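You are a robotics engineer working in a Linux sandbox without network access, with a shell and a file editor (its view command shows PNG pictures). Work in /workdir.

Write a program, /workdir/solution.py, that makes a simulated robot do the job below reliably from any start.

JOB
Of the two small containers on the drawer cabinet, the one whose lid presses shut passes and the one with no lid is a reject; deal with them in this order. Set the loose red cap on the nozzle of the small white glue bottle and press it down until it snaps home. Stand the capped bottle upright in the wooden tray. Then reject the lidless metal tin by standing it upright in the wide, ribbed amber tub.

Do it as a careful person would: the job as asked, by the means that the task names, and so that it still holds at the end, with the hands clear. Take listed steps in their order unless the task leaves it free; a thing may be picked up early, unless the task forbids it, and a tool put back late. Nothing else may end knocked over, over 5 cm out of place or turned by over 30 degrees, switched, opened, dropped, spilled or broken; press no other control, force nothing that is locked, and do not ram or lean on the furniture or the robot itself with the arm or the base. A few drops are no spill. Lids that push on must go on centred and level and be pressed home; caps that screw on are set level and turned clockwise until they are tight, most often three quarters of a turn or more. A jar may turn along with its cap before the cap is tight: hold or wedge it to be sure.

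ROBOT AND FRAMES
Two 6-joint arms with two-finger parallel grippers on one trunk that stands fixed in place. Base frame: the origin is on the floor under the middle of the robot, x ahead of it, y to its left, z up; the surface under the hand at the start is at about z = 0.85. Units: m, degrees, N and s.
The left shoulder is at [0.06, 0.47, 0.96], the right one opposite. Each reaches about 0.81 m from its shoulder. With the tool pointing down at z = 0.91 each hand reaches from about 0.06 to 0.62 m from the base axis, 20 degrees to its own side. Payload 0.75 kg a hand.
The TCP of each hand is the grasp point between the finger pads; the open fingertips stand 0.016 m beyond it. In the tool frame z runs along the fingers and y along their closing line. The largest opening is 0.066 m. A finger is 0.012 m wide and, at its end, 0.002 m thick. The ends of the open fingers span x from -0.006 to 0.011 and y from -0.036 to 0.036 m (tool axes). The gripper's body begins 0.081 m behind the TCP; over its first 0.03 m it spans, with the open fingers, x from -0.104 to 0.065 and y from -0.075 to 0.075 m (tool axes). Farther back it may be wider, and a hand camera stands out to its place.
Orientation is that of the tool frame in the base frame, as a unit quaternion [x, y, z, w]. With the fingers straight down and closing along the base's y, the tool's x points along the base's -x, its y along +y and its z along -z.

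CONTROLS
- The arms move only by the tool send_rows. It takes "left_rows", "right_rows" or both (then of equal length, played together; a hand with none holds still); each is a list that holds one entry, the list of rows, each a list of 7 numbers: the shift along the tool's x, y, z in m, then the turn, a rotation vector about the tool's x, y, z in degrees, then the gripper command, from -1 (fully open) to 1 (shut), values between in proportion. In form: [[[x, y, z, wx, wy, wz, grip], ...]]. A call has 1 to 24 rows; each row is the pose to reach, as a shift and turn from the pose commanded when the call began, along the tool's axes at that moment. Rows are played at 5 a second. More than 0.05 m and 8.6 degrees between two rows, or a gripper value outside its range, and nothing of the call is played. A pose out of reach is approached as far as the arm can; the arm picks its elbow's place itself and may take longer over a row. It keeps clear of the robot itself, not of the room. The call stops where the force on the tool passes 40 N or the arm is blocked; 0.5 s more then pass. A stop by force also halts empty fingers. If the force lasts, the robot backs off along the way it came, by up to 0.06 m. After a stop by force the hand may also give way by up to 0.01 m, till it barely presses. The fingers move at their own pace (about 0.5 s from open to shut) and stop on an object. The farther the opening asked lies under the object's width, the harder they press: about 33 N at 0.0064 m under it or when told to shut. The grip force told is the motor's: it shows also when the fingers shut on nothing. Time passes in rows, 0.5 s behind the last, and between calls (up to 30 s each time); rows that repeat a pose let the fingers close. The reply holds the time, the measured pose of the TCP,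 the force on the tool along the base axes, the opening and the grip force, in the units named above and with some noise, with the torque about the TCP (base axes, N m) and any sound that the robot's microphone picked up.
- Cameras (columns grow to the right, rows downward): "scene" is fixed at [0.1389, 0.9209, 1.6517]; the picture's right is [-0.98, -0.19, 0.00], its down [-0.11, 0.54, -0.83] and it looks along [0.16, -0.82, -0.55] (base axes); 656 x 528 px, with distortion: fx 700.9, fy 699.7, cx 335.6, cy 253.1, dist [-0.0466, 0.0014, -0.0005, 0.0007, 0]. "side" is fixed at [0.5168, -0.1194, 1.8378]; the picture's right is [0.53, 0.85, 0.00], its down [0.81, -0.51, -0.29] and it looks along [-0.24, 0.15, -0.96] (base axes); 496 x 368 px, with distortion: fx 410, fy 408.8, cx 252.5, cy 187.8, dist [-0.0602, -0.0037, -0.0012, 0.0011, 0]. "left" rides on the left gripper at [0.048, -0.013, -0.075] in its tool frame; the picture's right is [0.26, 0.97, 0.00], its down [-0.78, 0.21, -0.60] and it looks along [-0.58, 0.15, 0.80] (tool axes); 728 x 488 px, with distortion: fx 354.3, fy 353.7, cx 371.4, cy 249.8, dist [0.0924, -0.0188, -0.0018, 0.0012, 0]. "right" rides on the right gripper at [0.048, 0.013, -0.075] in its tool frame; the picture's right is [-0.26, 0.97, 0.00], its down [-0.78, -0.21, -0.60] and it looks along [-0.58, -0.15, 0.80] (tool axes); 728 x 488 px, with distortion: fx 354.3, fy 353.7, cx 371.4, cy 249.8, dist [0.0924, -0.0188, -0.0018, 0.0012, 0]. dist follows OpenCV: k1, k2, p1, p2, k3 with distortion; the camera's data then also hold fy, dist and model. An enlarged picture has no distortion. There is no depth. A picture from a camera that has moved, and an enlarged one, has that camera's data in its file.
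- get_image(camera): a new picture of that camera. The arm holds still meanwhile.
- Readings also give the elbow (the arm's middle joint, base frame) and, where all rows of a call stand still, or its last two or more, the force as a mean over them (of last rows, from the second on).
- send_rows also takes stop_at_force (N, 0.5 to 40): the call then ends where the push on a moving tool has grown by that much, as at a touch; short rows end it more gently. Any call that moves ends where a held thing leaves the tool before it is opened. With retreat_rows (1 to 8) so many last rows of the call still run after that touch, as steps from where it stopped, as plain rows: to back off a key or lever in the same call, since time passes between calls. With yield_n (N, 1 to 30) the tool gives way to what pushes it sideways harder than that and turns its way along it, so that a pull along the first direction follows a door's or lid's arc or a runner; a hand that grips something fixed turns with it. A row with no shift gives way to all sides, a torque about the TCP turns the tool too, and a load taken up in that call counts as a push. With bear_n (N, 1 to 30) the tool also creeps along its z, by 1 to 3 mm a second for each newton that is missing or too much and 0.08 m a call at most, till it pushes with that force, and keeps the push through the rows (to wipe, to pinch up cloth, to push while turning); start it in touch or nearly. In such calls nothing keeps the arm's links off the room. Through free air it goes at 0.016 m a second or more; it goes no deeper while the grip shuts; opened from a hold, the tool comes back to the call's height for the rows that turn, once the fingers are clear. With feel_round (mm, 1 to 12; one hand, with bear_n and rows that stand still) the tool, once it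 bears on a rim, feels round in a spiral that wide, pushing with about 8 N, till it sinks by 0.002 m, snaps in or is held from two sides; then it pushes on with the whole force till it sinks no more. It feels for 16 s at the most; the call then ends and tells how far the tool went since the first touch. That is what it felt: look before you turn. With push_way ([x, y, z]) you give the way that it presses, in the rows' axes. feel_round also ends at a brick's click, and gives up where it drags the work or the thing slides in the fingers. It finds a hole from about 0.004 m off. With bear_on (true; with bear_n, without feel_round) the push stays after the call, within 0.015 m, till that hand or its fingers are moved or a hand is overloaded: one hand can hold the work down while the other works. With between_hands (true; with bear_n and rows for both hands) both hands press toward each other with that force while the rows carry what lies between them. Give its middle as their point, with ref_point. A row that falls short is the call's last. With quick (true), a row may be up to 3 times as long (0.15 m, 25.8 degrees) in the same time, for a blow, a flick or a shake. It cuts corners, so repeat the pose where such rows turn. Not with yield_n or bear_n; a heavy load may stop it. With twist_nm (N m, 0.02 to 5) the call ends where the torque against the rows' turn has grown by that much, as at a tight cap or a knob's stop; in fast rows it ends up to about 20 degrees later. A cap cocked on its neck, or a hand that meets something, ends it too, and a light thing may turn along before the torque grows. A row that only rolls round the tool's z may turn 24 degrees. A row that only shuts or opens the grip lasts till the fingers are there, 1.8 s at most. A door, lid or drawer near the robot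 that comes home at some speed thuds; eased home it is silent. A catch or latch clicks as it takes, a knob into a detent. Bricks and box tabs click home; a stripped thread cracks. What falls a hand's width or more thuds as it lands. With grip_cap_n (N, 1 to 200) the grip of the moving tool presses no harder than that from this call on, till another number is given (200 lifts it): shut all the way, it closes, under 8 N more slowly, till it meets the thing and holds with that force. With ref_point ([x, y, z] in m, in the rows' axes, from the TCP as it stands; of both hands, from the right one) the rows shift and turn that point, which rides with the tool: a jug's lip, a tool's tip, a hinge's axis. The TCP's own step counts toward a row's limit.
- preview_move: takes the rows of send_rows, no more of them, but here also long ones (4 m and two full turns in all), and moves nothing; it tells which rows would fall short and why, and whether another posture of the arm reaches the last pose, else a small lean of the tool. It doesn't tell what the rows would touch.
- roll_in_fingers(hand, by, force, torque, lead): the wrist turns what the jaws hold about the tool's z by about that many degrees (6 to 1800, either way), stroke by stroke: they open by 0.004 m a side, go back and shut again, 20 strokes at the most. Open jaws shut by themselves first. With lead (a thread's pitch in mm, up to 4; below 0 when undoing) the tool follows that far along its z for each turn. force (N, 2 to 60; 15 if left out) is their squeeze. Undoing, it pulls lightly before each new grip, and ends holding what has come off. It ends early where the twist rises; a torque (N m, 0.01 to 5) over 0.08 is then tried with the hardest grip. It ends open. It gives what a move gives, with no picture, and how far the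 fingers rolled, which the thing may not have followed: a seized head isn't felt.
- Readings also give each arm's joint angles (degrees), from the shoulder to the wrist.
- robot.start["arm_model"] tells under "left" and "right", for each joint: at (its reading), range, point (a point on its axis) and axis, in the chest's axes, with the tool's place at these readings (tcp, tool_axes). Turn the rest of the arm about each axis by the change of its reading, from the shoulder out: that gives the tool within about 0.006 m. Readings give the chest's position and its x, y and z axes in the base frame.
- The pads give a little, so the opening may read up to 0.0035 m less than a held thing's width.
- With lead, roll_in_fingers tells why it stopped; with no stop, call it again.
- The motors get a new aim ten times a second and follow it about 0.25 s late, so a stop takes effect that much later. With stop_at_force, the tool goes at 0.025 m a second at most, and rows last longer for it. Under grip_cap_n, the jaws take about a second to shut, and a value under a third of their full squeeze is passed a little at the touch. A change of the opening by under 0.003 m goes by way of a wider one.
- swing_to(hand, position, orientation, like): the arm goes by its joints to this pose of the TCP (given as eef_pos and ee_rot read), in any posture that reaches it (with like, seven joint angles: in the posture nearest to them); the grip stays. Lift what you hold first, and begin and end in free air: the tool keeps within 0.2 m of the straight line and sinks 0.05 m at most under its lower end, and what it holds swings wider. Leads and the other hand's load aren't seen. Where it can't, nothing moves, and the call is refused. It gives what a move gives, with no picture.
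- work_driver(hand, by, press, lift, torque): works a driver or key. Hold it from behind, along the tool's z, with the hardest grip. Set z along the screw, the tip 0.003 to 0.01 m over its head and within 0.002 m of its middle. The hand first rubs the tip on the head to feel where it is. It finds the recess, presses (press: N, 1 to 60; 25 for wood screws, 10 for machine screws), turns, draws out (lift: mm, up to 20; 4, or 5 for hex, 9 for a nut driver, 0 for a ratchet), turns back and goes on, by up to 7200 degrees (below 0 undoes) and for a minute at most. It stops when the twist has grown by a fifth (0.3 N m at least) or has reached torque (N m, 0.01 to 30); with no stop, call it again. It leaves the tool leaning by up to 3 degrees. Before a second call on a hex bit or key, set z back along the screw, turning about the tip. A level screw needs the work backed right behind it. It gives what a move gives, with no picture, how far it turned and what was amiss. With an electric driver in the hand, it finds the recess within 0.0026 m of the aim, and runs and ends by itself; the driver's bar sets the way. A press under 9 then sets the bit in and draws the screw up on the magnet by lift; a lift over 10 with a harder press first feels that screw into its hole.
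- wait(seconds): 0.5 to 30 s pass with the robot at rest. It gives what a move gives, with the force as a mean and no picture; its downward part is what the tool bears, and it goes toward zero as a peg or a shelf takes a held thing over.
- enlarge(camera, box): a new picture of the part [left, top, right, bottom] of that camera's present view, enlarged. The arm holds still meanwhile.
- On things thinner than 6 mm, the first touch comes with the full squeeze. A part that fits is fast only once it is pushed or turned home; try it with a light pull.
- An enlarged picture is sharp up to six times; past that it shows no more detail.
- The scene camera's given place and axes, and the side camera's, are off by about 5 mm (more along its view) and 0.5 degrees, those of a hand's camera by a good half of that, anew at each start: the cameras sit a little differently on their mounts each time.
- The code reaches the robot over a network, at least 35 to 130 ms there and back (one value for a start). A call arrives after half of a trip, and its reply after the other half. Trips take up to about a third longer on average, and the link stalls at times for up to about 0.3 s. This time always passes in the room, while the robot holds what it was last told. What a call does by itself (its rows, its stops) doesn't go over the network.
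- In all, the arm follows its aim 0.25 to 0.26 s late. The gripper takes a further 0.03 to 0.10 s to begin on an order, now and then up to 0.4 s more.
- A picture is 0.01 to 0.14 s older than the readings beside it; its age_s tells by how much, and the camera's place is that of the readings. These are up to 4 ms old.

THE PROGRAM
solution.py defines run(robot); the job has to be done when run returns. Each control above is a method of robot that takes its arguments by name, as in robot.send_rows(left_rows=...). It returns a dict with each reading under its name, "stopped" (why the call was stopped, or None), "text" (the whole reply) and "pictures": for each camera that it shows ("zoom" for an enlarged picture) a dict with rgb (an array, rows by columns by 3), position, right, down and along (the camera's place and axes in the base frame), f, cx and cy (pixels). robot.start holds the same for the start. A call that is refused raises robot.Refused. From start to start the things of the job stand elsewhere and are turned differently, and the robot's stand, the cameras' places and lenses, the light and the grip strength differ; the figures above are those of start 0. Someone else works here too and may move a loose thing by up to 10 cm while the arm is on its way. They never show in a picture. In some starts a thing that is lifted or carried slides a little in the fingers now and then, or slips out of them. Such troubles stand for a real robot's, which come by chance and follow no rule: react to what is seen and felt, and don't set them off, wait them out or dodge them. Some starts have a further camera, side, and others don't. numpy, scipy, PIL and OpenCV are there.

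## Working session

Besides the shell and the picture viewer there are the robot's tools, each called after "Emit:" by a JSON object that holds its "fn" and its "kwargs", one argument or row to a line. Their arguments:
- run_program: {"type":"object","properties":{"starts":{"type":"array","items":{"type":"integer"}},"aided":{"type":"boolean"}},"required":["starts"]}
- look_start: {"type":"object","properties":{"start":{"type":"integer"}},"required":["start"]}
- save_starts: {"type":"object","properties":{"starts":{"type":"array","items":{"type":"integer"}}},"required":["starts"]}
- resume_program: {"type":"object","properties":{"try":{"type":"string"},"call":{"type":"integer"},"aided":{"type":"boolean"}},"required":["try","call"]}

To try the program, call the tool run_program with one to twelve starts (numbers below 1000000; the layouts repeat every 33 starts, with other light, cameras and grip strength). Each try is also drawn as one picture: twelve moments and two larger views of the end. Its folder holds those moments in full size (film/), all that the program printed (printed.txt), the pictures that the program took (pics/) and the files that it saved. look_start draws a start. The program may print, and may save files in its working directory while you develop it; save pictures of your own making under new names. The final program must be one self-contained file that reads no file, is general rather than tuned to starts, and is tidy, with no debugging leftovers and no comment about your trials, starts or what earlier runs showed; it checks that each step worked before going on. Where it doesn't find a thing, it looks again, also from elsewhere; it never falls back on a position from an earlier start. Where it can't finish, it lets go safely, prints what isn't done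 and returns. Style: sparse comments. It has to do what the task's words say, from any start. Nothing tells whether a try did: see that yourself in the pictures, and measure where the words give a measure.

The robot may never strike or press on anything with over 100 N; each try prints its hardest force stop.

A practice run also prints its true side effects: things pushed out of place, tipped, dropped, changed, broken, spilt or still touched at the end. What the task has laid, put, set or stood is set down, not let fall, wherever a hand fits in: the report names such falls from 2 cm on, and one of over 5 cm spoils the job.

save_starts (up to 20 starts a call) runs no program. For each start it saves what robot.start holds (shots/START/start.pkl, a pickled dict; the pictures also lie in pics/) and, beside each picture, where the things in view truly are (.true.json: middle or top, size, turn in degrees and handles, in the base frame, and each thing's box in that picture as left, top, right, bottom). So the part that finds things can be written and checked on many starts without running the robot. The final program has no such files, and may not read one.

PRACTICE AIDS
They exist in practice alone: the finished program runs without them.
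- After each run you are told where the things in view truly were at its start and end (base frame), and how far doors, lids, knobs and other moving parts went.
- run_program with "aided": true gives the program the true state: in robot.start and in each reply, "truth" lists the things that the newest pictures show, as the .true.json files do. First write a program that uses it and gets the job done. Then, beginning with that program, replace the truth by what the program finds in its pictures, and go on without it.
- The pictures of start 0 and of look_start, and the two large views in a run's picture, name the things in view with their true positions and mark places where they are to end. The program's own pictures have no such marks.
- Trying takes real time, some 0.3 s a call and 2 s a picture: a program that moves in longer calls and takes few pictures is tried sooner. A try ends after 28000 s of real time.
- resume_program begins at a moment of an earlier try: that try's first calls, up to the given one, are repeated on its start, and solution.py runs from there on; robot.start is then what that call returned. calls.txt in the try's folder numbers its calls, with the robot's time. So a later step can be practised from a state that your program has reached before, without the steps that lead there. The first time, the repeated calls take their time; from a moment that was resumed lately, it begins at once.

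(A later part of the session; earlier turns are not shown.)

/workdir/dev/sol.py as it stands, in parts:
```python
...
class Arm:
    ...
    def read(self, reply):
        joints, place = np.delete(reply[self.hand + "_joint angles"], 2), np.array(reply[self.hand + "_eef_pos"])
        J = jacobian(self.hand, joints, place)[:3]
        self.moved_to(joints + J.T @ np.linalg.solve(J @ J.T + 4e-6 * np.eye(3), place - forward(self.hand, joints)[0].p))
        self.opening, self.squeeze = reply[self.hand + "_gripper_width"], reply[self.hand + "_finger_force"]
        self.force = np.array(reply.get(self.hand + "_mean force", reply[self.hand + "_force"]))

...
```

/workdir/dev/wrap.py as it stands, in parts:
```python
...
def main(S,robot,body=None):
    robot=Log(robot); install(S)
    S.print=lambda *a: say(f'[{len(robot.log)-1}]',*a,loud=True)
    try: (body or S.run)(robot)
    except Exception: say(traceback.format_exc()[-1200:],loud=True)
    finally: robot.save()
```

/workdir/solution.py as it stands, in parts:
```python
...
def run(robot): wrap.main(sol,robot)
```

```bash
cd /workdir && cat src/g_rig.py src/h_plan.py
```

```text
# ---------------------------------------------------------------- looking

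class Rig:
    """The robot with its cameras, and all that is known about the things."""

    def __init__(self, robot):
        self.robot, self.filter, self.heard = robot, Filter(), ""
        slots = iter(SLOTS)
        self.arms = {hand: Arm(self, hand, next(slots)) for hand in SIDE}
        self.things = [Thing(next(slots), shape) for shape in (TUB, TRAY, TIN, BOTTLE, CAP)]
        self.tub, self.tray, self.tin, self.bottle, self.cap = self.things
        for arm in self.arms.values():
            arm.read(robot.start)
            self.filter.reset(arm.slot, np.diag([1.0, 1.0, 1.0, 3.0, 2.5, 4.0]) ** 2)
        pictures = robot.start["pictures"]
        self.cameras = {name: Camera(next(slots), name, pictures[name], self.arms.get(name))
                        for name in ("scene", "side", "left", "right") if name in pictures}
        for camera in self.cameras.values():
            self.filter.reset(camera.slot, freedom(0.004, 0.3) if camera.arm else freedom(0.007, 0.5))

    def call(self, control, **arguments):
        reply = getattr(self.robot, control)(**arguments)
        self.heard += reply.get("heard") or ""
        if not reply.get("pictures"):
            for arm in self.arms.values():
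                arm.read(reply)
        return reply

    def view(self, camera, things=()):
        """A new picture, enlarged round the things if any, placed as well as is known and with the robot masked."""
        if things:
            camera.lens.pose = camera.pose
            box = camera.lens.box_round(np.vstack([self.surroundings(camera, thing) for thing in things]))
            picture = self.call("enlarge", camera=camera.name, box=box)["pictures"]["zoom"]
        else:
            picture = self.call("get_image", camera=camera.name)["pictures"][camera.name]
        view = View(picture, camera.lens.wood)
        if camera.arm:
            joints = inverse(camera.name, view.pose * camera.told.inv(), camera.arm.joints)
            if joints is not None and np.abs(joints - camera.arm.joints).max() < 1:
                camera.arm.moved_to(joints)
        return self.masked(view, camera)

    def surroundings(self, camera, thing):
        margin = 0.003 + 2 * self.blur(camera, thing)
        hull = thing.pose(thing.shape.hull())
        return np.vstack([hull + margin * way for way in np.vstack([camera.pose.R.T[:2], -camera.pose.R.T[:2]])])

    def masked(self, view, camera):
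        view.pose, view.open = camera.pose, view.frame
        for arm in self.arms.values():
            parts = arm.tool(hand_parts(arm.hand, arm.opening))
            for part in parts[:2] if arm is camera.arm else parts:
                view.hide(part, 0.0005, OWN_FINGERS if arm is camera.arm else HIDDEN)
            if arm is not camera.arm:
                for centre, radius in zip(*arm_balls(arm.hand, arm.joints + arm.offsets)):
                    view.hide(centre + block(*[(-0.55 * radius, 0.55 * radius)] * 3), 0)
        return view

    def calibrate(self, camera, view):
        """Place a hand's camera by how it sees its own open fingers."""
        fit = find_fingers(view, camera.arm.tool, camera.arm.opening)
        camera.calibrated = fit.support > 0.93
        if camera.calibrated:
            camera.local = fit.pose.inv() * view.pose
            self.filter.reset(camera.slot, freedom(0.0004, 0.2))

    def other(self, arm):
        return self.arms["left" if arm.hand == "right" else "right"]

    def known(self):
        return [thing for thing in self.things if thing.local]

    def others(self, thing):
        return [(t.shape, t.pose) for t in self.known() if t is not thing]

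    def relation(self, camera, thing):
        return thing.motion(thing.middle) - camera.motion(thing.middle)

    def blur(self, camera, thing):
        """How far across the camera's view the thing may be from where it is expected."""
        across = camera.pose.R[:, :2].T
        return np.sqrt(np.linalg.eigvalsh(self.filter.doubt(across @ self.relation(camera, thing)[:3])).max())

    def in_sight(self, view, camera, thing):
        held = thing.arm and thing.arm is camera.arm
        view.needs = OWN_FINGERS if held and thing.shape is not TIN else FREE
        return outline(view, thing.shape, thing.pose, self.others(thing))[3] > (0.12 if held else 0.22)

    def would_see(self, camera, thing):
        return self.in_sight(self.masked(camera.lens, camera), camera, thing)

    def absorb(self, view, camera, thing, fit):
        miss, noise = measurement(view, thing, fit)
        step = self.filter.update(self.relation(camera, thing), miss, noise)
        for arm in self.arms.values():
            arm.offsets = arm.offsets + step[arm.slot]
        for body in [*self.cameras.values(), *self.known()]:
            body.correct(step[body.slot])
        view.pose = camera.pose

    def surprise(self, view, camera, thing, fit, slack=0):
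        miss, noise = measurement(view, thing, fit)
        H = self.relation(camera, thing)
        spread = self.filter.doubt(H) + noise + H[:, thing.slot] @ (slack * thing.play) @ H[:, thing.slot].T
        return np.sqrt(miss @ np.linalg.solve(spread, miss))

    def confirm(self, view, camera, thing):
        """Fit the thing near where it is expected; says whether it is there."""
        shape, pose, others = thing.shape, thing.pose, self.others(thing)
        off = self.blur(camera, thing)
        doubt = 4 * self.filter.doubt(self.relation(camera, thing)) + freedom(0.002, 1.5)
        fit = refine(view, shape, pose, doubt, min(2 * off + 0.001, 0.3 * shape.radius + 0.001), others)
        fit.colour = colour_scores(view, shape, likeness(view, shape), fit.pose.p[None], fit.pose.R, 0.1)[0]
        sure = fit.support > 0.75 and self.surprise(view, camera, thing, fit) < 3
        if not sure:
            found = search(view, shape, thing.middle, 3 * off + 0.004 + 0.3 * shape.radius, [pose.R], doubt, others,
                           view.pose.R[:, :2].T)
            fit = max(fit, found, key=lambda f: f.merit)
        self.trace(view, camera, thing, fit)
        if not sure and (fit.support < 0.45 or fit.colour < 0.12):
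            return False
        if self.surprise(view, camera, thing, fit) > 5:
            if fit.support < 0.65 or self.surprise(view, camera, thing, fit, 1) > 5:
                return False
            self.filter.loosen(thing.slot, thing.play)
        self.absorb(view, camera, thing, fit)
        return True

    def trace(self, *a):
        pass

    def look(self, camera, things=()):
        """Confirm these things in an enlarged picture, or all in a whole one; says for each in sight if it is there."""
        view = self.view(camera, things)
        return {thing: self.confirm(view, camera, thing) for thing in things or self.known()
                if self.in_sight(view, camera, thing)}

    def floor(self, thing, point):
        """The height of what the thing would rest on at this point."""
        for box in (self.tub, self.tray):
            if box.local and thing not in (self.tub, self.tray) and box.shape.margin(box.pose.inv()(point)) > 0:
                return TABLE + box.shape.floor
        return TABLE

    def put(self, thing, pose, sigma):
        """Take the thing as resting in the pose nearest to this one, give or take sigma metres."""
        middle, shape = pose(thing.pivot), thing.shape
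        lying = angle(pose.axis, UP) > 45
        axis = unit(pose.axis * [1, 1, 0]) if lying else UP
        middle[2] = self.floor(thing, middle) + (shape.radius if lying else shape.height / 2)
        thing.local, thing.arm = Pose(middle - axis * shape.height / 2, align(pose.axis, axis) @ pose.R), None
        self.filter.reset(thing.slot, freedom([sigma, sigma, 0.0003], [0.1, 0.1, 10]))

    def take(self, thing, arm):
        thing.local, thing.arm = arm.tool.inv() * thing.pose, arm
        self.filter.reset(thing.slot, freedom(0.0015, 3))

    def lose(self, thing):
        if thing.local:
            thing.last, thing.local, thing.arm = thing.middle, None, None

    def seek(self, view, camera, thing, middle, spread):
        """Search the bench top for the upright thing."""
        shape, view.needs = thing.shape, FREE
        attitudes = [rot_z(a) for a in np.radians(np.arange(-90, 90, 15))] if shape is TRAY else [np.eye(3)]
        doubt = freedom([0.02, 0.02, 0.012], [3, 3, 10]) if camera.arm else freedom([0.02, 0.02, 0.004], [0.3, 0.3, 10])
        fit = search(view, shape, np.r_[middle[:2], TABLE + shape.height / 2], spread, attitudes, doubt, self.others(thing))
        self.trace(view, camera, thing, fit)
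        return fit

    def adopt(self, view, camera, thing, fit):
        self.put(thing, fit.pose, 0.05)
        self.absorb(view, camera, thing, fit)


# ---------------------------------------------------------------- planning

class Grip:
    """A way to hold a thing: which point of it lies how far beyond the TCP, and the tool's tilt against its axis."""

    def __init__(self, point, depth, tilt, width, opening, cost, squeeze=200):
        R = pointing(0, tilt)
        self.held = Pose(np.array(point) - R @ [0.0025, 0, depth], R).inv()
        self.width, self.opening, self.cost, self.squeeze = width, opening, cost, squeeze


def grips(thing):
    if thing.shape is TIN:
        return [Grip((0, s * 0.0313, 0.087), 0.007, tilt, 0.004, 0.026, 0.0001 * tilt) for s in (-1, 1) for tilt in range(0, 51, 5)]
    height = thing.shape.height - 0.008
    return [Grip((0, 0, height), 0.009, tilt, 0.012, 0.03, 0.00015 * abs(tilt - 15)) for tilt in range(10, 51, 5)]


def bearing(hand, point):
    way = point - shoulder(hand)
    return np.degrees(np.arctan2(way[1], way[0]))


def way_out(tool):
    return unit(UP - tool.axis)


def awkwardness(hand, tool):
    """How poorly the arm takes this pose, in metres of clearance that avoiding it is worth."""
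    joints = inverse(hand, tool)
    if joints is None:
        return 1.0
    spare = np.minimum(joints - JOINT_LOW, JOINT_HIGH - joints).min()
    return (2 * max(stretch(hand, tool) - REACH + 0.012, 0) + 0.002 * max(16 - joints[4], 0) + 0.004 * max(10 - spare, 0)
            + 0.00004 * abs(joints[3]) + 0.00002 * abs(joints[5]) + 0.0002 * max(abs(joints[5]) - 80, 0))


def watching(hand, point, tilt, distance, swing=0):
    """The tool pose from which the hand's camera sees the point just ahead of the fingertips."""
    R = pointing(bearing(hand, point) + swing, tilt)
    eye = np.array([0.048, 0.013 * SIDE[hand], -0.075])
    return Pose(point - R @ (eye + distance * unit(np.array([-0.42, -0.12 * SIDE[hand], 0.9]))), R)


def parked(hand):
    return Pose([0.15, -0.24 * SIDE[hand], 1.1], pointing(30 * SIDE[hand], 15))


class Planner:
    ROOM = 0.022

    def __init__(self, rig):
        self.rig = rig

    def load(self, arm):
        return [t for t in self.rig.known() if t.arm is arm]

    def clearance(self, arm, tool, opening, meant=(), load=()):
        """Least distance from the hand, its arm and its load to anything; fingers and load may touch what is meant."""
        joints = inverse(arm.hand, tool)
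        if joints is None or (joints < JOINT_LOW).any() or (joints > JOINT_HIGH).any():
            return -1.0
        fingers, body = map(tool, hand_points(arm.hand, round(opening, 3)))
        near = np.vstack([fingers] + [(tool * thing.local)(thing.shape.hull()) for thing in load])
        centres, radii = arm_balls(arm.hand, joints)
        gaps = [body[:, 2].min() - TABLE, (centres[:, 2] - radii)[5:].min() - TABLE]
        gaps.append(near[:, 2].min() - TABLE + (0.018 if meant else 0))
        for thing in self.rig.known():
            if thing.arm is not arm:
                inside = thing.pose.inv()
                gaps.append(thing.shape.distance(inside(body)).min())
                gaps.append((thing.shape.distance(inside(centres)) - radii).min())
                if thing not in meant:
                    gaps.append(thing.shape.distance(inside(near)).min())
        return min(gaps)

    def apart(self, arm, tool):
        """Least distance from the hand to the other arm."""
        other = self.rig.other(arm)
        balls, sizes = arm_balls(other.hand, other.joints)
        balls = np.vstack([balls, other.tool([[0, 0, -0.01], [0, 0, -0.05], [-0.02, 0, -0.11]])])
        points = tool(np.vstack(hand_points(arm.hand, round(arm.opening, 3)))[::4])
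        return (np.linalg.norm(points[:, None] - balls, axis=2) - np.r_[sizes, 0.04, 0.06, 0.1]).min() - 0.015

    def best(self, options, room):
        """Of (cost, poses) options, the one whose clearance less its cost is greatest, with that worth."""
        best = (-np.inf, None)
        for cost, poses in sorted(options, key=lambda option: option[0]):
            if self.ROOM - cost <= best[0]:
                break
            worth = self.ROOM - cost
            for tool in poses:
                worth = min(worth, room(tool) - cost)
                if worth <= best[0]:
                    break
            else:
                best = (worth, poses[0])
        return best

    def stance(self, arm, held, spots, opening, meant=(), rise=0.04):
        """The best tool pose that has a thing, held thus, at one of the (cost, pose) spots."""
        options = []
        for extra, spot in spots:
            first = spot * held.inv()
            for a in np.radians(np.arange(0, 360, 10)):
                tool = (spot * Pose((0, 0, 0), rot_z(a))) * held.inv() if a else first
                if tool.axis[2] > -0.3 or stretch(arm.hand, tool) > REACH:
                    continue
                cost = extra + awkwardness(arm.hand, tool)
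                if cost < 0.04:
                    raised = within_reach(arm.hand, tool.shifted(rise * UP), spot.p + rise * UP)
                    cost = max(cost, extra + awkwardness(arm.hand, raised) - 0.024) + 0.0006 * tool.gap(raised)[1]
                    options.append((cost, [tool, tool.shifted(0.04 * way_out(tool)), raised]))
        return self.best(options, lambda tool: self.clearance(arm, tool, opening, meant))

    def lookout(self, arm, point, distances=(0.26, 0.32), tilts=(0, 15, 30), ignored=()):
        """A clear pose from which the hand's camera sees the point, or None."""
        things = [(t.shape, t.pose) for t in self.rig.known() if t not in ignored]
        options = []
        for distance in distances:
            for tilt in tilts:
                for swing in (0, -30, 30, -60, 60):
                    tool = watching(arm.hand, point, tilt, distance, swing)
                    covered = hidden(point[None], (tool * self.rig.cameras[arm.hand].local).p, things)[0]
                    options.append((awkwardness(arm.hand, tool) + 0.05 * (distance - distances[0]) + 0.015 * covered
                                    + 0.0001 * abs(tilt - tilts[0]), [tool]))
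        room = lambda tool: min(self.clearance(arm, tool, arm.opening) - 0.015, self.apart(arm, tool))
        worth, tool = self.best(options, room)
        return tool if worth > 0 else None

    def leg(self, arm, start, goal):
        foot = next((thing.local.p for thing in self.load(arm)), np.zeros(3))
        return [within_reach(arm.hand, tool, tool(foot)) for tool in straight(start, goal)]

    def route(self, arm, goal):
        """Legs of a clear way to the goal: straight if it can be, else over the things."""
        start, load = arm.tool, self.load(arm)
        room = lambda tool: min(self.clearance(arm, tool, arm.opening, (), load), self.apart(arm, tool))
        ends = [(end.p, room(end)) for end in (start, within_reach(arm.hand, goal, goal.p))]
        best = (-np.inf, None)
        for neutral in (False, True):
            for height in (0, 0.96, 0.99, 1.02, 1.05, 1.075, 1.1, 1.13):
                a, b = (end.shifted(max(height - end.p[2], 0) * UP) for end in (start, goal))
                between = (a.p + b.p) / 2
                stops = [start, a] + [Pose(between, pointing(bearing(arm.hand, between), 10))] * neutral + [b, goal]
                legs = [self.leg(arm, p, q) for p, q in zip(stops, stops[1:]) if p.gap(q)[0] > 1e-6 or p.gap(q)[1] > 1e-3]
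                poses = [start] + [tool for leg in legs for tool in leg]
                joints = [inverse(arm.hand, tool) for tool in poses]
                if any(q is None for q in joints) or np.abs(np.diff(joints, axis=0)).max(initial=0) > 25:
                    continue
                spare = min(room(tool) - min(self.ROOM, *(gap - 0.002 + 0.15 * np.linalg.norm(tool.p - p) for p, gap in ends))
                            for tool in poses)
                if spare >= 0:
                    return legs
                best = max(best, (spare, legs), key=lambda option: option[0])
        if best[0] < -0.014:
            raise Trouble("there is no clear way")
        return best[1]

    def travel(self, arm, goal):
        for leg in self.route(arm, goal):
            arm.follow(leg, 0.014 if self.load(arm) else 0.02, learn=False)

    def slide(self, arm, goal, pace=0.008, learn=True):
        arm.follow(self.leg(arm, arm.tool, goal), pace, learn)

    def settle(self, arm, goal, within):
        for _ in range(5):
            if np.linalg.norm((goal.p - arm.tool.p) * [1, 1, 0.6]) < within and arm.tool.gap(goal)[1] < 0.7:
                break
            self.slide(arm, goal, 0.006)
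```

```bash
cd /workdir && cat src/i_job.py
```

```text
# ---------------------------------------------------------------- the job

BENCH, BENCH_HALF = np.array([0.5, -0.05, TABLE]), (0.28, 0.42)
SEAT = 0.083


class Job:
    def __init__(self, robot):
        self.rig = Rig(robot)
        self.plan = Planner(self.rig)
        self.bench = None

    # finding things

    def survey(self):
        rig = self.rig
        views = {camera: View(rig.robot.start["pictures"][name]) for name, camera in rig.cameras.items()}
        for camera, view in views.items():
            if camera.arm:
                rig.calibrate(camera, view)
                camera.arm.anchor()
            rig.masked(view, camera)
        scene = rig.cameras["scene"]
        for thing in rig.things:
            fit = rig.seek(views[scene], scene, thing, BENCH, BENCH_HALF)
            if fit.merit > 0.3:
                rig.adopt(views[scene], scene, thing, fit)
        for camera, view in views.items():
            for thing in rig.known():
                if camera is not scene and rig.in_sight(view, camera, thing):
                    rig.confirm(view, camera, thing)
        for camera in views:
            for tilt in (15, 0, 30):
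                if camera.arm and not camera.calibrated:
                    self.plan.travel(camera.arm, Pose([0.33, -0.2 * SIDE[camera.name], 1.1], pointing(0, tilt)))
                    view = rig.view(camera)
                    view.open = view.frame
                    rig.calibrate(camera, view)

    def free_cameras(self):
        return [camera for camera in self.rig.cameras.values() if not (camera.arm and self.plan.load(camera.arm))]

    def viewpoints(self, point, roam):
        """The cameras as they stand, then the empty hands taken to places from which they see more."""
        yield from self.rig.cameras.values()
        places = [point] + [np.array([x, y, TABLE]) for x in (0.38, 0.56) for y in (0.15, -0.05, -0.25)]
        for place in places if roam else ():
            for arm in sorted(self.rig.arms.values(), key=lambda arm: np.linalg.norm(shoulder(arm.hand) - place)):
                if not self.plan.load(arm):
                    self.make_way(arm)
                    tool = self.plan.lookout(arm, np.r_[place[:2], TABLE], (0.36, 0.42))
                    if tool:
                        self.plan.travel(arm, tool)
                        yield self.rig.cameras[arm.hand]
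                        yield self.rig.cameras["scene"]
                        break

    def locate(self, thing, roam=True):
        """Search for a thing that is not where it was; says whether it is found."""
        rig = self.rig
        rig.lose(thing)
        areas = [(BENCH, BENCH_HALF)] if thing.last is None else [(thing.last, 0.13), (BENCH, BENCH_HALF)]
        for camera in self.viewpoints(areas[0][0], roam):
            view = rig.view(camera)
            for middle, spread in areas if roam else areas[:1]:
                fit = rig.seek(view, camera, thing, middle, spread)
                if fit.merit > 0.3:
                    rig.put(thing, fit.pose, 0.01)
                    closer = rig.view(camera, [thing])
                    fit = rig.seek(closer, camera, thing, fit.pose(thing.pivot), 0.02)
                    if fit.merit > 0.4:
                        rig.adopt(closer, camera, thing, fit)
                        return True
                    thing.local = None
        return False

    def verify(self, thing, first=None):
        """Whether a camera shows the thing where it is expected; None if none has it in sight."""
        rig, verdict = self.rig, None
        for camera in sorted(rig.cameras.values(), key=lambda camera: camera is not first):
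            if rig.would_see(camera, thing):
                if rig.look(camera, [thing]).get(thing):
                    return True
                verdict = False
        return verdict

    def keep_track(self, camera):
        """Look over everything in sight, and find again what has been moved."""
        for thing, there in self.rig.look(camera).items():
            if not there and not thing.arm and not self.verify(thing, camera):
                old = thing.pose
                if not self.locate(thing, roam=False):
                    self.rig.put(thing, old, 0.02)

    def expect(self, thing, first):
        if self.verify(thing, first) is False:
            if not thing.arm:
                self.rig.lose(thing)
            raise Trouble(f"the {thing.shape.name} is not where it was")

    # handling things

    def make_way(self, arm):
        other = self.rig.other(arm)
        if other.tool.gap(parked(other.hand))[0] > 0.04:
            self.plan.travel(other, parked(other.hand))

    def spots(self, thing, box):
        """Where the thing might stand in the tray, the tub or (no box) on the bench, each with a cost."""
        if box:
            step = 0.035 if box.shape is TRAY else 0.013
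            offsets = [p for p in block(*[np.arange(-2, 3) * step] * 2, (0,))
                       if box.shape.margin(p) > thing.shape.radius + 0.014]
            return [(0.0025 * np.linalg.norm(p) / step, Pose(box.pose(p + box.shape.floor * UP))) for p in offsets]
        spots, here = [], thing.middle
        for x, y in [here[:2]] + [p[:2] for p in block(np.arange(0.3, 0.5, 0.025), np.arange(-0.2, 0.2, 0.025), (0,))]:
            spot = Pose([x, y, TABLE])
            room = min(shape.distance(pose.inv()(spot(thing.shape.hull()))).min() for shape, pose in self.rig.others(thing))
            if room > 0.01 and cv2.pointPolygonTest(self.bench, (x, y), True) > -0.005:
                spots.append((0.03 * np.hypot(x - here[0], y - here[1]) + 0.3 * max(0.04 - room, 0), spot))
        return sorted(spots, key=lambda spot: spot[0])[:8]

    def rise(self, box):
        return 0.028 + (box.shape.height - box.shape.floor if box else 0)

    def way_into(self, thing, box):
        arm = thing.arm
        return self.plan.stance(arm, thing.local, self.spots(thing, box), arm.opening + 0.02, [thing], self.rise(box))

    def choose(self, thing, spots, meant, rise, bias=()):
        """The arm, grip and stance that serve best both to pick the thing and to bring it to one of the spots."""
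        best = (0.0, None)
        for arm in self.rig.arms.values():
            for grip in sorted(grips(thing), key=lambda grip: grip.cost):
                cost = grip.cost + 0.006 * (arm in bias)
                if Planner.ROOM - cost <= best[0] - 0.02:
                    break
                worth, tool = self.plan.stance(arm, grip.held, [(0, thing.pose)], grip.opening, [thing])
                if worth - cost + 0.02 > best[0]:
                    worth = min(worth, self.plan.stance(arm, grip.held, spots, grip.width + 0.012, [thing, *meant], rise)[0])
                    best = max(best, (worth - cost + 0.02, (arm, grip, tool)), key=lambda option: option[0])
        if not best[1]:
            raise Trouble(f"there is no way to take the {thing.shape.name}")
        self.note("choose", best[0] - 0.02, best[1][0].hand, angle(best[1][2].axis, -UP), inverse(best[1][0].hand, best[1][2]))
        return best[1]

    def pick(self, thing, arm, grip, stance):
        rig, plan, camera = self.rig, self.plan, self.rig.cameras[arm.hand]
        planned = thing.pose

        def goal(back):
            tool = stance.turned(align(planned.axis, thing.pose.axis), planned.p).shifted(thing.pose.p - planned.p)
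            return tool.shifted(back * way_out(tool))

        self.make_way(arm)
        if abs(arm.opening - FULL_OPEN) > 0.003:
            arm.set_opening(FULL_OPEN)
        for back in (0.13, 0.06):
            plan.travel(arm, goal(back))
            self.keep_track(camera)
            self.expect(thing, camera)
            if np.linalg.norm(thing.pose.p - planned.p) > 0.025:
                raise Trouble(f"the {thing.shape.name} has been moved")
        arm.set_opening(grip.opening)
        for back, within in ((0.025, 0.003), (0, 0.001)):
            if plan.clearance(arm, goal(0), grip.opening, [thing]) < 0.001:
                raise Trouble(f"there is no room at the {thing.shape.name}")
            for _ in range(4):
                plan.settle(arm, goal(back), within)
                self.expect(thing, camera)
                if arm.tool.gap(goal(back))[0] < 1.8 * within:
                    break
        arm.set_opening(0, grip_cap_n=grip.squeeze)
        self.note("grip", arm.opening, arm.squeeze)
        if not max(grip.width - 0.005, 0.0012) < arm.opening < grip.width + 0.004:
            raise Trouble(f"the grip on the {thing.shape.name} has failed")
        rig.take(thing, arm)
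        self.lift(thing)

    def lift(self, thing):
        arm = thing.arm
        self.plan.slide(arm, arm.tool.shifted(0.02 * UP), 0.006, learn=False)
        self.expect(thing, self.rig.cameras[arm.hand])

    def holding(self, thing, stance, point):
        """The tool pose, headed like the stance, that has the held thing upright on the point."""
        pose = stance * thing.local
        return stance.turned(align(pose.axis, UP), pose.p).shifted(point - pose.p)

    def release(self, thing, pose):
        arm = thing.arm
        arm.set_opening(min(arm.opening + 0.02, FULL_OPEN), grip_cap_n=200)
        self.rig.put(thing, pose, 0.008)
        self.plan.slide(arm, arm.tool.shifted(0.05 * way_out(arm.tool)), learn=False)

    def set_down(self, thing, box=None):
        """Stand the held thing in the tray or the tub, or else on the bench."""
        plan, arm, rise = self.plan, thing.arm, self.rise(box)
        camera, stance = self.rig.cameras[arm.hand], None
        self.make_way(arm)
        for _ in range(4):
            worth, stance = self.way_into(thing, box)
            self.note("set_down", worth)
            if worth < -0.015:
                raise Trouble(f"there is no way to set the {thing.shape.name} down")
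            spot = (stance * thing.local).p
            goal = lambda height: self.holding(thing, stance, spot + height * UP)
            if np.linalg.norm((thing.pose.p - spot)[:2]) < 0.02 and camera is None:
                break
            plan.travel(arm, goal(rise))
            camera = self.rig.cameras[arm.hand]
            self.expect(thing, camera)
            self.keep_track(camera)
            if box:
                self.expect(box, camera)
            camera = None
        for height in (rise - 0.008, 0.012):
            plan.slide(arm, goal(height))
            self.expect(thing, self.rig.cameras[arm.hand])
        self.touch_down(thing, goal)

    def touch_down(self, thing, goal):
        """Lower the thing till the arm is held up by it, and let go."""
        arm = thing.arm
        try:
            for depth in (0.005, 0.009, 0.013, 0.017):
                self.plan.slide(arm, goal(-depth), 0.005, learn=False)
                self.note("down", depth, (arm.tool.p - goal(0).p) * 1e3, arm.force)
                if arm.tool.p[2] - goal(-depth).p[2] > 0.002:
                    break
        except Stopped:
            if arm.tool.p[2] - goal(0).p[2] > 0.003:
                raise
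        self.release(thing, thing.pose)

    # the steps

    def seat(self):
        """Where the cap's mouth is in the bottle's frame."""
        return self.rig.bottle.pose.inv()(self.rig.cap.pose.p)

    def watch_capping(self, arm):
        rig = self.rig
        own = rig.cameras[arm.hand]
        self.expect(rig.cap, own)
        seen = False
        for camera in rig.cameras.values():
            if camera.name != "side" and rig.would_see(camera, rig.bottle):
                seen |= rig.look(camera, [rig.bottle] + [rig.cap] * (camera is not own)).get(rig.bottle, False)
        self.note("seat", self.seat() * 1e3)
        if not seen:
            self.expect(rig.bottle, own)

    def cap_bottle(self):
        rig, plan = self.rig, self.plan
        cap, bottle = rig.cap, rig.bottle
        spots = lambda: [(0, Pose(bottle.pose([0, 0, SEAT])))]
        if not cap.arm:
            self.pick(cap, *self.choose(cap, spots(), [bottle], 0.05, [rig.arms["left"]]))
        arm, helper = cap.arm, rig.other(cap.arm)
        worth, stance = plan.stance(arm, cap.local, spots(), 0.03, [cap, bottle], 0.05)
        if worth < -0.015:
            raise Trouble("there is no way to the nozzle")
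        aimed = bottle.pose.p
        goal = lambda height: self.holding(cap, stance, bottle.pose([0, 0, height]))
        self.make_way(arm)
        plan.travel(arm, goal(BOTTLE.height + 0.035))
        self.keep_track(rig.cameras[arm.hand])
        if np.linalg.norm(bottle.pose.p - aimed) > 0.025:
            raise Trouble("the bottle has been moved")
        tool = plan.lookout(helper, bottle.pose([0, 0, 0.075]), tilts=(35, 20, 45), ignored=[bottle, cap])
        if tool:
            plan.travel(helper, tool)
            self.keep_track(rig.cameras[helper.hand])
        self.watch_capping(arm)
        if np.linalg.norm(bottle.pose.p - aimed) > 0.025:
            raise Trouble("the bottle has been moved")
        for _ in range(4):
            plan.settle(arm, goal(BOTTLE.height + 0.006), 0.0007)
            self.watch_capping(arm)
            if np.linalg.norm(self.seat()[:2]) < 0.0012:
                break
        rig.heard = ""
        for height in (BOTTLE.height - 0.008, *(SEAT - np.array([-0.003, 0.002, 0.006, 0.01, 0.014, 0.02]))):
            plan.slide(arm, goal(height), 0.004, learn=False)
            self.note("press", height, self.seat() * 1e3, arm.force, rig.heard)
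            if "snap" in rig.heard:
                break
            if self.seat()[2] > BOTTLE.height - 0.004:
                raise Trouble("the cap has missed the nozzle")
        self.watch_capping(arm)
        resting = bottle.pose
        plan.slide(arm, arm.tool.shifted(0.015 * UP), 0.005, learn=False)
        bottle.local = resting.shifted(0.015 * UP)
        rig.take(bottle, arm)
        rig.filter.loosen(bottle.slot, freedom(0.004, 2))
        self.watch_capping(arm)
        if abs(self.seat()[2] - SEAT) > 0.006:
            rig.put(bottle, resting, 0.003)
            raise Trouble("the cap has not snapped home")
        bottle.reshape(CAPPED)
        rig.lose(cap)
        rig.things.remove(cap)

    def deliver(self, thing, box):
        if thing.arm and self.way_into(thing, box)[0] < 0:
            self.set_down(thing)
        if not thing.arm:
            self.pick(thing, *self.choose(thing, self.spots(thing, box), [], self.rise(box)))
        self.set_down(thing, box)
        self.expect(thing, None)

    def stands_in(self, thing, box):
        return (thing.local and box.local and not thing.arm and thing.upright
                and box.shape.margin(box.pose.inv()(thing.pose.p)) > 0.8 * thing.shape.radius)

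    def to_do(self):
        rig = self.rig
        steps = [("the cap is not on the bottle", rig.bottle.shape is CAPPED, self.cap_bottle),
                 ("the bottle is not in the tray", self.stands_in(rig.bottle, rig.tray), lambda: self.deliver(rig.bottle, rig.tray)),
                 ("the tin is not in the tub", self.stands_in(rig.tin, rig.tub), lambda: self.deliver(rig.tin, rig.tub))]
        return [(lack, step) for lack, done, step in steps if not done]

    def recover(self):
        """Get the hands clear of whatever they do not hold."""
        rig = self.rig
        for arm in rig.arms.values():
            for thing in self.plan.load(arm):
                if not self.verify(thing, rig.cameras[arm.hand]):
                    rig.lose(thing)
            if not self.plan.load(arm) and arm.opening < 0.024:
                arm.set_opening(0.03, grip_cap_n=200)
            if arm.tool.p[2] < 1.0:
                self.plan.slide(arm, arm.tool.shifted(0.04 * (UP if self.plan.load(arm) else way_out(arm.tool))), learn=False)

    def note(self, *a):
        pass

    def do(self):
        rig = self.rig
        self.survey()
        troubled = False
        for _ in range(14):
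            try:
                if troubled:
                    troubled = False
                    self.recover()
                for thing in rig.things:
                    if not thing.local and not self.locate(thing):
                        raise Trouble(f"the {thing.shape.name} is not to be found")
                if self.bench is None:
                    self.bench = cv2.convexHull(np.float32([t.pose(t.shape.hull())[:, :2].mean(0) for t in rig.things]))
                if self.to_do():
                    self.to_do()[0][1]()
                    continue
                for arm in rig.arms.values():
                    self.make_way(arm)
                for thing in rig.things:
                    self.expect(thing, None)
                if not self.to_do():
                    return
            except (Trouble, rig.robot.Refused) as trouble:
                print("Trouble:", trouble)
                troubled = True
        for lack, _ in self.to_do():
            print("Not done:", lack)


def run(robot):
    Job(robot).do()
```

```bash
cd /workdir && cat dev/wrap.py dev/lg.sh dev/tk.py dev/sh.py dev/sub.py dev/viz.py dev/t_off.py dev/camtruth.py dev/t_cam2.py dev/build.sh; cat solution.py; ls runs
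```

```text
"""dev-only: logging wrapper and traces."""
import pickle, time, sys, os, numpy as np, cv2, traceback
np.set_printoptions(precision=1,suppress=True,linewidth=220)
NAMES={'cap':'nozzle cap','bottle':'labelled thin-glue bottle','tin':'swab tin','tub':'amber glue tub','tray':'wooden tray'}
OUT=[None]; FITS=[]
def say(*a,loud=False):
    print(*a,file=OUT[0],flush=True)
    if loud: sys.__stdout__.write(' '.join(map(str,a))+'\n') if sys.stdout is None else REAL(*a)
REAL=print
class Log:
    def __init__(s,robot): s.r=robot; s.log=[('start',{},robot.start,{})]; s.start=robot.start; s.Refused=robot.Refused; s.truth={}; s.keep(robot.start)
    def keep(s,r):
        for t in r.get('truth',[]):
            if 'centre' in t:
                old=s.truth.get(t['name']); s.truth[t['name']]=t
    def __getattr__(s,n):
        def f(**k):
            try: out=getattr(s.r,n)(**k)
            except s.Refused as e: say('REFUSED',n,e,loud=True); raise
            s.log.append((n,k,out,{})); s.keep(out)
            if out.get('stopped'): say(f'[{len(s.log)-1}] STOPPED',out['stopped'],loud=True)
            if out.get('heard'): say(f'[{len(s.log)-1}] SOUND',out['heard'],loud=True)
            return out
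        return f
    def save(s):
        for n,k,o,_ in s.log[1:]:
            for p in (o.get('pictures') or {}).values(): p['jpg']=cv2.imencode('.jpg',p.pop('rgb'),[cv2.IMWRITE_JPEG_QUALITY,97,cv2.IMWRITE_JPEG_SAMPLING_FACTOR,cv2.IMWRITE_JPEG_SAMPLING_FACTOR_444])[1]
        pickle.dump(s.log,open('log.pkl','wb')); pickle.dump(FITS,open('fits.pkl','wb'))
    def true(s,name): return s.truth.get(NAMES[name])
def install(S):
    os.makedirs('tr',exist_ok=True); FITS.clear(); OUT[0]=open('log.txt','w')
    def trace(rig,view,camera,thing,fit):
        n=len(rig.robot.log)-1
        if fit.pose is None or fit.pull is None: say(f'   [{n}] {camera.name} {thing.shape.name} none'); return
        s=f'   [{n}] {camera.name} f{view.f:.0f} {thing.shape.name} s{fit.support:.2f} c{fit.colour:.2f} v{fit.seen:.2f}'
        if thing.local:
            miss,noise=S.measurement(view,thing,fit); say(s,'miss',miss[:3]*1e3,np.degrees(miss[3:]),f'z{rig.surprise(view,camera,thing,fit):.1f}')
        else: say(s,'at',fit.pose(thing.pivot)*1e3,fit.pose.axis)
        if fit.support>.5: FITS.append(dict(i=n,cam=camera.name,name=thing.shape.name,capped=thing.shape is S.CAPPED,held=bool(thing.arm),pose=(fit.pose.p,fit.pose.R),exp=(thing.pose.p,thing.pose.R) if thing.local else None,vpose=(view.pose.p,view.pose.R),open=cv2.imencode('.png',view.open)[1],needs=view.needs,others=[(s.name,p.p,p.R) for s,p in rig.others(thing)],f=view.f,sup=fit.support,seen=fit.seen))
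        if getattr(view,'_im',None) is None:
            view._im=view.rgb.copy(); m=view.open<view.needs; view._im[m]=view._im[m]//2+np.array([0,0,70],np.uint8)
        for pose,col in ((thing.pose if thing.local else None,(255,255,0)),(fit.pose,(0,255,0))):
            if pose is not None:
                for u,v in S.outline(view,thing.shape,pose,rig.others(thing))[1]: cv2.circle(view._im,(int(u*16),int(v*16)),16,col,-1,cv2.LINE_AA,4)
        cv2.imwrite(f'tr/{n:03d}_{camera.name}.jpg',view._im[...,::-1])
    S.Rig.trace=trace
    def note(job,*a):
        rig=job.rig; say(f'[{len(rig.robot.log)-1}]',*[round(float(x),4) if isinstance(x,(float,np.floating)) else x for x in a])
    S.Job.note=note
    def errs(rig): return ' '.join(f"{t.shape.name}{(t.middle-rig.robot.true(t.shape.name)['centre'])*1e3}" for t in rig.known() if rig.robot.true(t.shape.name))
    for name in [n for n in vars(S.Job) if n in ('survey','locate','pick','set_down','cap_bottle','recover','release','stand_up','finish')]:
        def deco(fn,name):
            def g(job,*a,**k):
                tag=name+' '+(a[0].shape.name if a and hasattr(a[0],'shape') else '')
                say(f'[{len(job.rig.robot.log)-1}] >> {tag} t={time.process_time():.0f}')
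                r=fn(job,*a,**k); say(f'[{len(job.rig.robot.log)-1}] << {tag}',r,errs(job.rig)); return r
            return g
        setattr(S.Job,name,deco(getattr(S.Job,name),name))
def main(S,robot,body=None):
    robot=Log(robot); install(S)
    S.print=lambda *a: say(f'[{len(robot.log)-1}]',*a,loud=True)
    try: (body or S.run)(robot)
    except Exception: say(traceback.format_exc()[-1200:],loud=True)
    finally: robot.save()
# lg.sh RUN from to : log lines between call numbers
f=$(ls -d /workdir/runs/$1* | tail -1)/log.txt
awk -v a=$2 -v b=$3 '{ if (match($0,/\[[0-9]+\]/)) n=substr($0,RSTART+1,RLENGTH-2)+0; if (n>=a && n<=b) print }' $f | sed 's/  */ /g' | cut -c1-${4:-135}
"""tk.py RUN name [from to]: truth track of a thing (changes only) with the tool"""
from viz import *; import sys
N={'cap':'nozzle cap','bottle':'labelled thin-glue bottle','tin':'swab tin','tub':'amber glue tub','tray':'wooden tray'}
L=pickle.load(open(sorted(glob.glob(f'/workdir/runs/{sys.argv[1]}*/log.pkl'),key=len)[0],'rb')); a,b=map(int,sys.argv[3:5]) if len(sys.argv)>3 else (0,9999); last={}
for i,(n,k,o,_) in enumerate(L):
    T=tdict(o.get('truth',[])); s=''
    for name in sys.argv[2].split(','):
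        t=T.get(N[name])
        if t and (t['centre'],t['tilt'])!=last.get(name): last[name]=(t['centre'],t['tilt']); s+=f" {name} {' '.join(str(round(c*1e3)) for c in t['centre'])} t{t['tilt']}"
    if s and a<=i<=b: print(i,s,end=' |')
print()
import sys,glob,cv2; sys.path.insert(0,'/workdir/dev')
from common import sheet
run=sorted(glob.glob(f'/workdir/runs/{sys.argv[1]}*'))[-1]; out=sys.argv[2]; ids=sys.argv[3:]
w=int(ids.pop()[1:]) if ids[-1][0]=='w' else 660
ims=[]
for i in ids:
    f=glob.glob(f'{run}/tr/{int(i):03d}_*')[0]; im=cv2.imread(f)[...,::-1].copy(); cv2.putText(im,f.split('/')[-1][:-4],(5,22),0,.8,(0,255,255),2); ims.append(im)
sheet(ims,min(len(ims),max(2,1980//w) if len(ims)>4 else 2),f'/workdir/v/{out}.png',w)
def sub(f,*pairs):
    f='/workdir/src/'+f if '/' not in f else f
    s=open(f).read()
    for a,b in zip(pairs[::2],pairs[1::2]):
        assert a in s,(f,a); s=s.replace(a,b)
    open(f,'w').write(s)
from common import *
import sol
from sol import *
np.set_printoptions(precision=2,suppress=True,linewidth=200)
NAMES={'cap':('nozzle cap',.012),'bottle':('labelled thin-glue bottle',.052),'tin':('swab tin',.05),'tub':('wax tub_top',.012),'tray':('wooden tray_top',.008)}
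SH={s.name:s for s in (CAP,BOTTLE,TIN,TUB,TRAY)}
def tpose(T,n):
    t=T[NAMES[n][0]]; return Pose([*t.get('centre',t.get('top'))[:2],.85])
def tdict(lst): return {t['name']+('_top' if 'top' in t else ''):t for t in lst}
def draw(view,items,k=1,crop=None,size=500,mask=True):
    im=view.rgb.copy(); o=np.zeros(2)
    if mask: im[view.open<2]=im[view.open<2]//2+np.array([0,0,70],np.uint8)
    if crop is not None:
        px=view.project(crop[1](crop[0].hull())); c=(px.min(0)+px.max(0))/2; h=np.ptp(px,axis=0).max()*.62+3; k=size/2/h; o=c-h
        im=cv2.warpAffine(im,np.array([[k,0,-k*o[0]],[0,k,-k*o[1]]]),(size,size),flags=cv2.INTER_CUBIC)
    elif k!=1: im=cv2.warpAffine(im,np.array([[k,0,0],[0,k,0]],float),tuple((view.size*k).astype(int)),flags=cv2.INTER_CUBIC)
    for sh,pose,*col in items:
        for u,v in (outline(view,sh,pose,[])[1]-o)*k: cv2.circle(im,(int(u*16),int(v*16)),18,col[0] if col else (0,255,0),-1,cv2.LINE_AA,4)
    return im
def loadlog(run): return pickle.load(open(sorted(glob.glob(f'/workdir/runs/{run}*/log.pkl'))[0],'rb'))
def rpose(r,h): return Pose(r[h+'_eef_pos'],Rotation.from_quat(r[h+'_ee_rot']).as_matrix())
def mkview(r,cam,pic=None,wood=None):
    v=View(pic or r['pictures'][cam],wood)
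    for h in SIDE:
        tool=rpose(r,h); own=h==cam
        for k,part in enumerate(hand_parts(h,r[h+'_gripper_width'])):
            if not own or k<2: v.hide(tool(part),0.002 if own else 0.004)
        if not own:
            for c,rad in zip(*arm_balls(h,np.array(r[h+'_joint angles'])[[0,1,3,4,5,6]])):
                v.hide(c+block(*[(-.55*rad,.55*rad)]*3),0)
    return v
class Group:
    name='group'
    def __init__(s,items): s.items=items; s.height=0; s.radius=1
    def edges(s,eye):
        P,N=[],[]
        for sh,pose in s.items:
            p,n=sh.edges(pose.inv()(eye)); p=pose(p); k=~hidden(p,eye,s.items)
            if sh is CAP: k&=np.arange(len(k))%3==0
            P.append(p[k]); N.append(n[k]@pose.R.T)
        return np.vstack(P),np.vstack(N)
    def distance(s,p): return np.ones(p.shape[:-1])
def camfit(v,items,tool,inits):
    """returns E with true tool = E * read tool"""
    G=Group(items); best=None
    for E in inits:
        f=Fit(E.inv())
        dist=.2
        piv=v.pose([0,0,dist])
        for slack in (.012,):
            f=refine(v,G,f.pose,.015,4,slack,pivot=piv)
        if best is None or f.support>best.support: best=f
    best=refine(v,G,best.pose,.03,6,.003,pivot=piv)
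    return best.pose.inv(),best.support
def getlog(run):
    L=pickle.load(open(sorted(glob.glob(f'/workdir/runs/{run}*/log.pkl'),key=len)[0],'rb'))
    for n,k,o,_ in L:
        for p in (o.get('pictures') or {}).values():
            if 'jpg' in p: p['rgb']=cv2.imdecode(p['jpg'],cv2.IMREAD_COLOR)
    return L
def pic(L,i): return list(L[i][2]['pictures'].values())[0]
from viz import *; import wrap,time,sol,sys,os
os.makedirs('/tmp/off',exist_ok=True); os.chdir('/tmp/off'); wrap.install(sol); sol.Arm.anchor=lambda s:None
sol.Job.note=lambda s,*a: print('    ',*[round(float(x),4) if isinstance(x,(float,np.floating)) else x for x in a])
class R: pass
for s in map(int,sys.argv[1:]):
    r=R(); r.start=start(s); r.Refused=Exception; t=time.time()
    job=Job(wrap.Log(r)); job.survey(); rig=job.rig
    print(s,round(time.time()-t,1),*[f"{n}{((x.pose.p-tpose(truth(s),n).p)*1e3)[:2]}" for x in rig.known() for n in [x.shape.name]])
    for f in (lambda:job.choose(rig.cap,[(0,Pose(rig.bottle.pose([0,0,SEAT])))],[rig.bottle],.05,[rig.arms['left']]),lambda:job.choose(rig.tin,job.spots(rig.tin,rig.tub),[],.131)):
        try: f()
        except Trouble as e: print('    ',e)
    print('    ',round(time.time()-t,1))
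"""true camera poses of whole hand pictures, from the things at their true places"""
from viz import *; import sys
N={'cap':'nozzle cap','bottle':'labelled thin-glue bottle','tin':'swab tin','tub':'amber glue tub','tray':'wooden tray'}
class G:
    radius=1;height=0
    def __init__(s,items,o): s.items=items; s.o=o
    def edges(s,eye):
        P,Nn=[],[]; eye=eye+s.o
        for sh,pose in s.items:
            p,n=sh.edges(pose.inv()(eye)); p=pose(p); k=~hidden(p,eye,s.items)
            if sh is CAP: k&=np.arange(len(k))%4==0
            if sh is TRAY or sh is TUB: k&=np.arange(len(k))%2==0
            P.append(p[k]-s.o); Nn.append(n[k]@pose.R.T)
        return np.vstack(P),np.vstack(Nn)
    def distance(s,p): return np.ones(p.shape[:-1])
def one(run):
    L=getlog(run); F=pickle.load(open(sorted(glob.glob(f'/workdir/runs/{run}*/fits.pkl'),key=len)[0],'rb')); T={}; out=[]; rd=L[0][2]; cal={}
    for h in SIDE:
        v=View(rd['pictures'][h]); tool=forward(h,np.delete(rd[h+'_joint angles'],2))[0]; f=find_fingers(v,tool,rd[h+'_gripper_width']); cal[h]=(f.pose.inv()*v.pose,tool.inv()*v.pose)
    for i,(n,k,o,_) in enumerate(L):
        T.update(tdict(o.get('truth',[])))
        if 'left_force' in o: rd=o
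        for h in SIDE:
            if not(n=='start' or n=='get_image' and k['camera']==h): continue
            ds=[d for d in F if d['cam']==h and (d['i']==i or i==0 and d['i']==2)]
            if not ds: continue
            v=View(o['pictures'][h]); told=v.pose; v.open=cv2.imdecode(ds[0]['open'],0); items=[]
            for nm,tn in N.items():
                t=T.get(tn)
                if not t or t['tilt']>0: continue
                z=t['foot_top_z'][0]
                if z>.863: continue
                items.append((SH[nm],Pose([*t['centre'][:2],z],rot_z(np.radians(t['yaw']-90)))))
            best=None
            for d in ds:
                it=[p for s,p in items if s.name==d['name']]
                if not it or d['held']: continue
                vp=Pose(*d['vpose']); fp=Pose(*d['pose']); c=fp([0,0,SH[d['name']].height/2]); tc=it[0]([0,0,SH[d['name']].height/2])
                v.pose=vp.turned(align(fp.axis,UP),c).shifted(tc-c); g=G(items,tc)
                f=refine(v,g,Pose(tc),freedom(.01,4),.012); f=refine(v,g,f.pose,freedom(.03,8),.004)
                if f.pull is not None and (best is None or f.support>best[0].support): best=(f,(f.pose*Pose(-tc)).inv()*v.pose,tc)
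            if best and best[0].support>.55:
                f,cam,tc=best; q=inverse(h,told*cal[h][1].inv(),np.delete(rd[h+'_joint angles'],2))
                out.append(dict(run=run,h=h,i=i,q=q,cam=(cam.p,cam.R),mount=(cal[h][0].p,cal[h][0].R),cov=f.scatter,at=tc,sup=f.support,F=rd[h+'_force'],tq=rd[h+'_wrist_torque']))
    return out
if __name__=='__main__':
    out=[d for r in sys.argv[2:] for d in one(r)]; pickle.dump(out,open(sys.argv[1],'wb'))
from viz import *
np.set_printoptions(precision=1,suppress=True,linewidth=200)
C=pickle.load(open('C1.pkl','rb'))+pickle.load(open('C2.pkl','rb'))
for run in sorted({d['run'] for d in C}):
  for h in SIDE:
    print(run,h)
    for d in [d for d in C if d['run']==run and d['h']==h][:9]:
        tool=Pose(*d['cam'])*Pose(*d['mount']).inv(); q=inverse(h,tool,d['q'])
        if q is not None: print('  %3d'%d['i'],' '.join('%4.0f'%x for x in d['q']),'|',' '.join('%5.1f'%x for x in q-d['q']),'| s%.2f'%d['sup'],np.degrees(np.sqrt(np.trace(d['cov'][3:,3:]))).round(2))
cd /workdir; cat src/[a-z]_*.py > dev/sol.py
import sys; sys.path.insert(0,'/workdir/dev')
import sol, wrap
def run(robot): wrap.main(sol,robot)
003_start0
004_start0
005_start11
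006_start1
006_start15
007_start15
008_start15
009_start15
010_start15
010_start16
010_start4
011_start15
012_start1
012_start15
012_start2
012_start3
013_start1
013_start4
013_start5
013_start6
013_start7
013_start8
```

```bash
cd /workdir && cat > dev/final.py <<'EOF'
"""build the self-contained solution.py (dev hooks stripped)"""
import glob,re,sys
s=''.join(open(f).read() for f in sorted(glob.glob('/workdir/src/[a-z]_*.py')))
s=re.sub(r'\n    def (trace|note)\(self, \*a\):\n        pass\n','',s)
s=re.sub(r'\n *self\.(rig\.)?(trace|note)\(.*','',s)
compile(s,'solution.py','exec')
open(sys.argv[1] if len(sys.argv)>1 else '/workdir/solution.py','w').write(s)
print(len(s.splitlines()),'lines')
EOF
cat > dev/stub.sh <<'EOF'
sh /workdir/dev/build.sh
printf "import sys; sys.path.insert(0,'/workdir/dev')\nimport sol, wrap\ndef run(robot): wrap.main(sol,robot)\n" > /workdir/solution.py
EOF
python dev/final.py && grep -n "trace\|note(" solution.py; cat dev/common.py; ls shots | head -30; ls runs/013_start4; cat runs/013_start4/printed.txt | head -40
```

```text
1501 lines
import json, pickle, glob, os, numpy as np, cv2
def start(s): return pickle.load(open(f'/workdir/shots/{s}/start.pkl','rb'))
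def truth(s):
    T={}
    for f in glob.glob(f'/workdir/shots/{s}/pics/*.true.json'):
        for t in json.load(open(f))['things']:
            T[t['name']+('_top' if 'top' in t else '')]=t
    return T
def starts(): return sorted(int(os.path.basename(p)) for p in glob.glob('/workdir/shots/*'))
def sheet(ims,cols,name,w=None):
    if w: ims=[cv2.resize(i,(w,int(i.shape[0]*w/i.shape[1])),interpolation=cv2.INTER_AREA if w<i.shape[1] else cv2.INTER_CUBIC) for i in ims]
    H=max(i.shape[0] for i in ims); W=max(i.shape[1] for i in ims)
    rows=(len(ims)+cols-1)//cols
    S=np.zeros((rows*H,cols*W,3),np.uint8)
    for k,i in enumerate(ims): S[k//cols*H:k//cols*H+i.shape[0],k%cols*W:k%cols*W+i.shape[1]]=i
    cv2.imwrite(name,S[...,::-1])
def runpics(run):
    L=pickle.load(open(glob.glob(f'/workdir/runs/{run}*/log.pkl')[0],'rb'))
    return [(i,c,p) for i,(n,k,r,note) in enumerate(L) for c,p in r.get('pictures',{}).items()]
0
1
10
11
12
13
14
15
16
17
18
19
2
20
21
22
3
4
5
6
7
8
9
calls.txt
film
film.png
fits.pkl
log.pkl
log.txt
pics
printed.txt
solution.py
tr
[75] Trouble: the bottle is not where it was
[110] SOUND snap
```

Emit:
{"fn": "run_program", "kwargs": {
  "starts": [15],
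  "aided": false
}}

```text
start 15: the program ran to its end; ended at 334 s after 196 calls; force stops 0; side effects: none; picture: runs/014_start15/film.png
truly, at the start (base frame, m): labelled thin-glue bottle middle [0.37, -0.089, 0.902], turned 34.0 degrees; wooden tray top [0.417, -0.24, 0.858], turned 88.0 degrees; swab tin middle [0.305, 0.155, 0.9], turned -109.0 degrees; wax tub top [0.547, 0.061, 0.862], turned -65.0 degrees; nozzle cap middle [0.297, 0.0, 0.862], turned 90.0 degrees; wooden tray middle [0.417, -0.24, 0.875], turned 90.0 degrees; amber glue tub middle [0.547, 0.061, 0.907], turned -65.0 degrees; lid middle [0.48, 0.42, 1.033], turned -100.0 degrees; top abrasives cabinet drawer middle [0.471, -0.08, 0.719], slid to 0.0 (shut 0.0, open 0.385); wood-glue bottle middle [0.48, 0.42, 0.944], turned -100.0 degrees
truly, at the end (base frame, m): labelled thin-glue bottle middle [0.423, -0.235, 0.91], turned 13.0 degrees; wooden tray top [0.417, -0.24, 0.858], turned 88.0 degrees; swab tin middle [0.561, 0.084, 0.912], turned -90.0 degrees; wax tub top [0.547, 0.061, 0.862], turned -65.0 degrees; nozzle cap middle [0.423, -0.235, 0.953], turned 58.0 degrees; wooden tray middle [0.417, -0.24, 0.875], turned 90.0 degrees; lid middle [0.48, 0.42, 1.033], turned -100.0 degrees; wood-glue bottle middle [0.48, 0.42, 0.944], turned -100.0 degrees
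truly, parts that move: top abrasives cabinet drawer slides from 0 (shut) to 385 (open) mm: 0 at the start, 0 to 0 on the way, 0 at the end; second abrasives cabinet drawer slides from 0 (shut) to 385 (open) mm: 0 at the start, 0 to 0 on the way, 0 at the end
Trouble: the cap has not snapped home
Trouble: the bottle is not where it was
```

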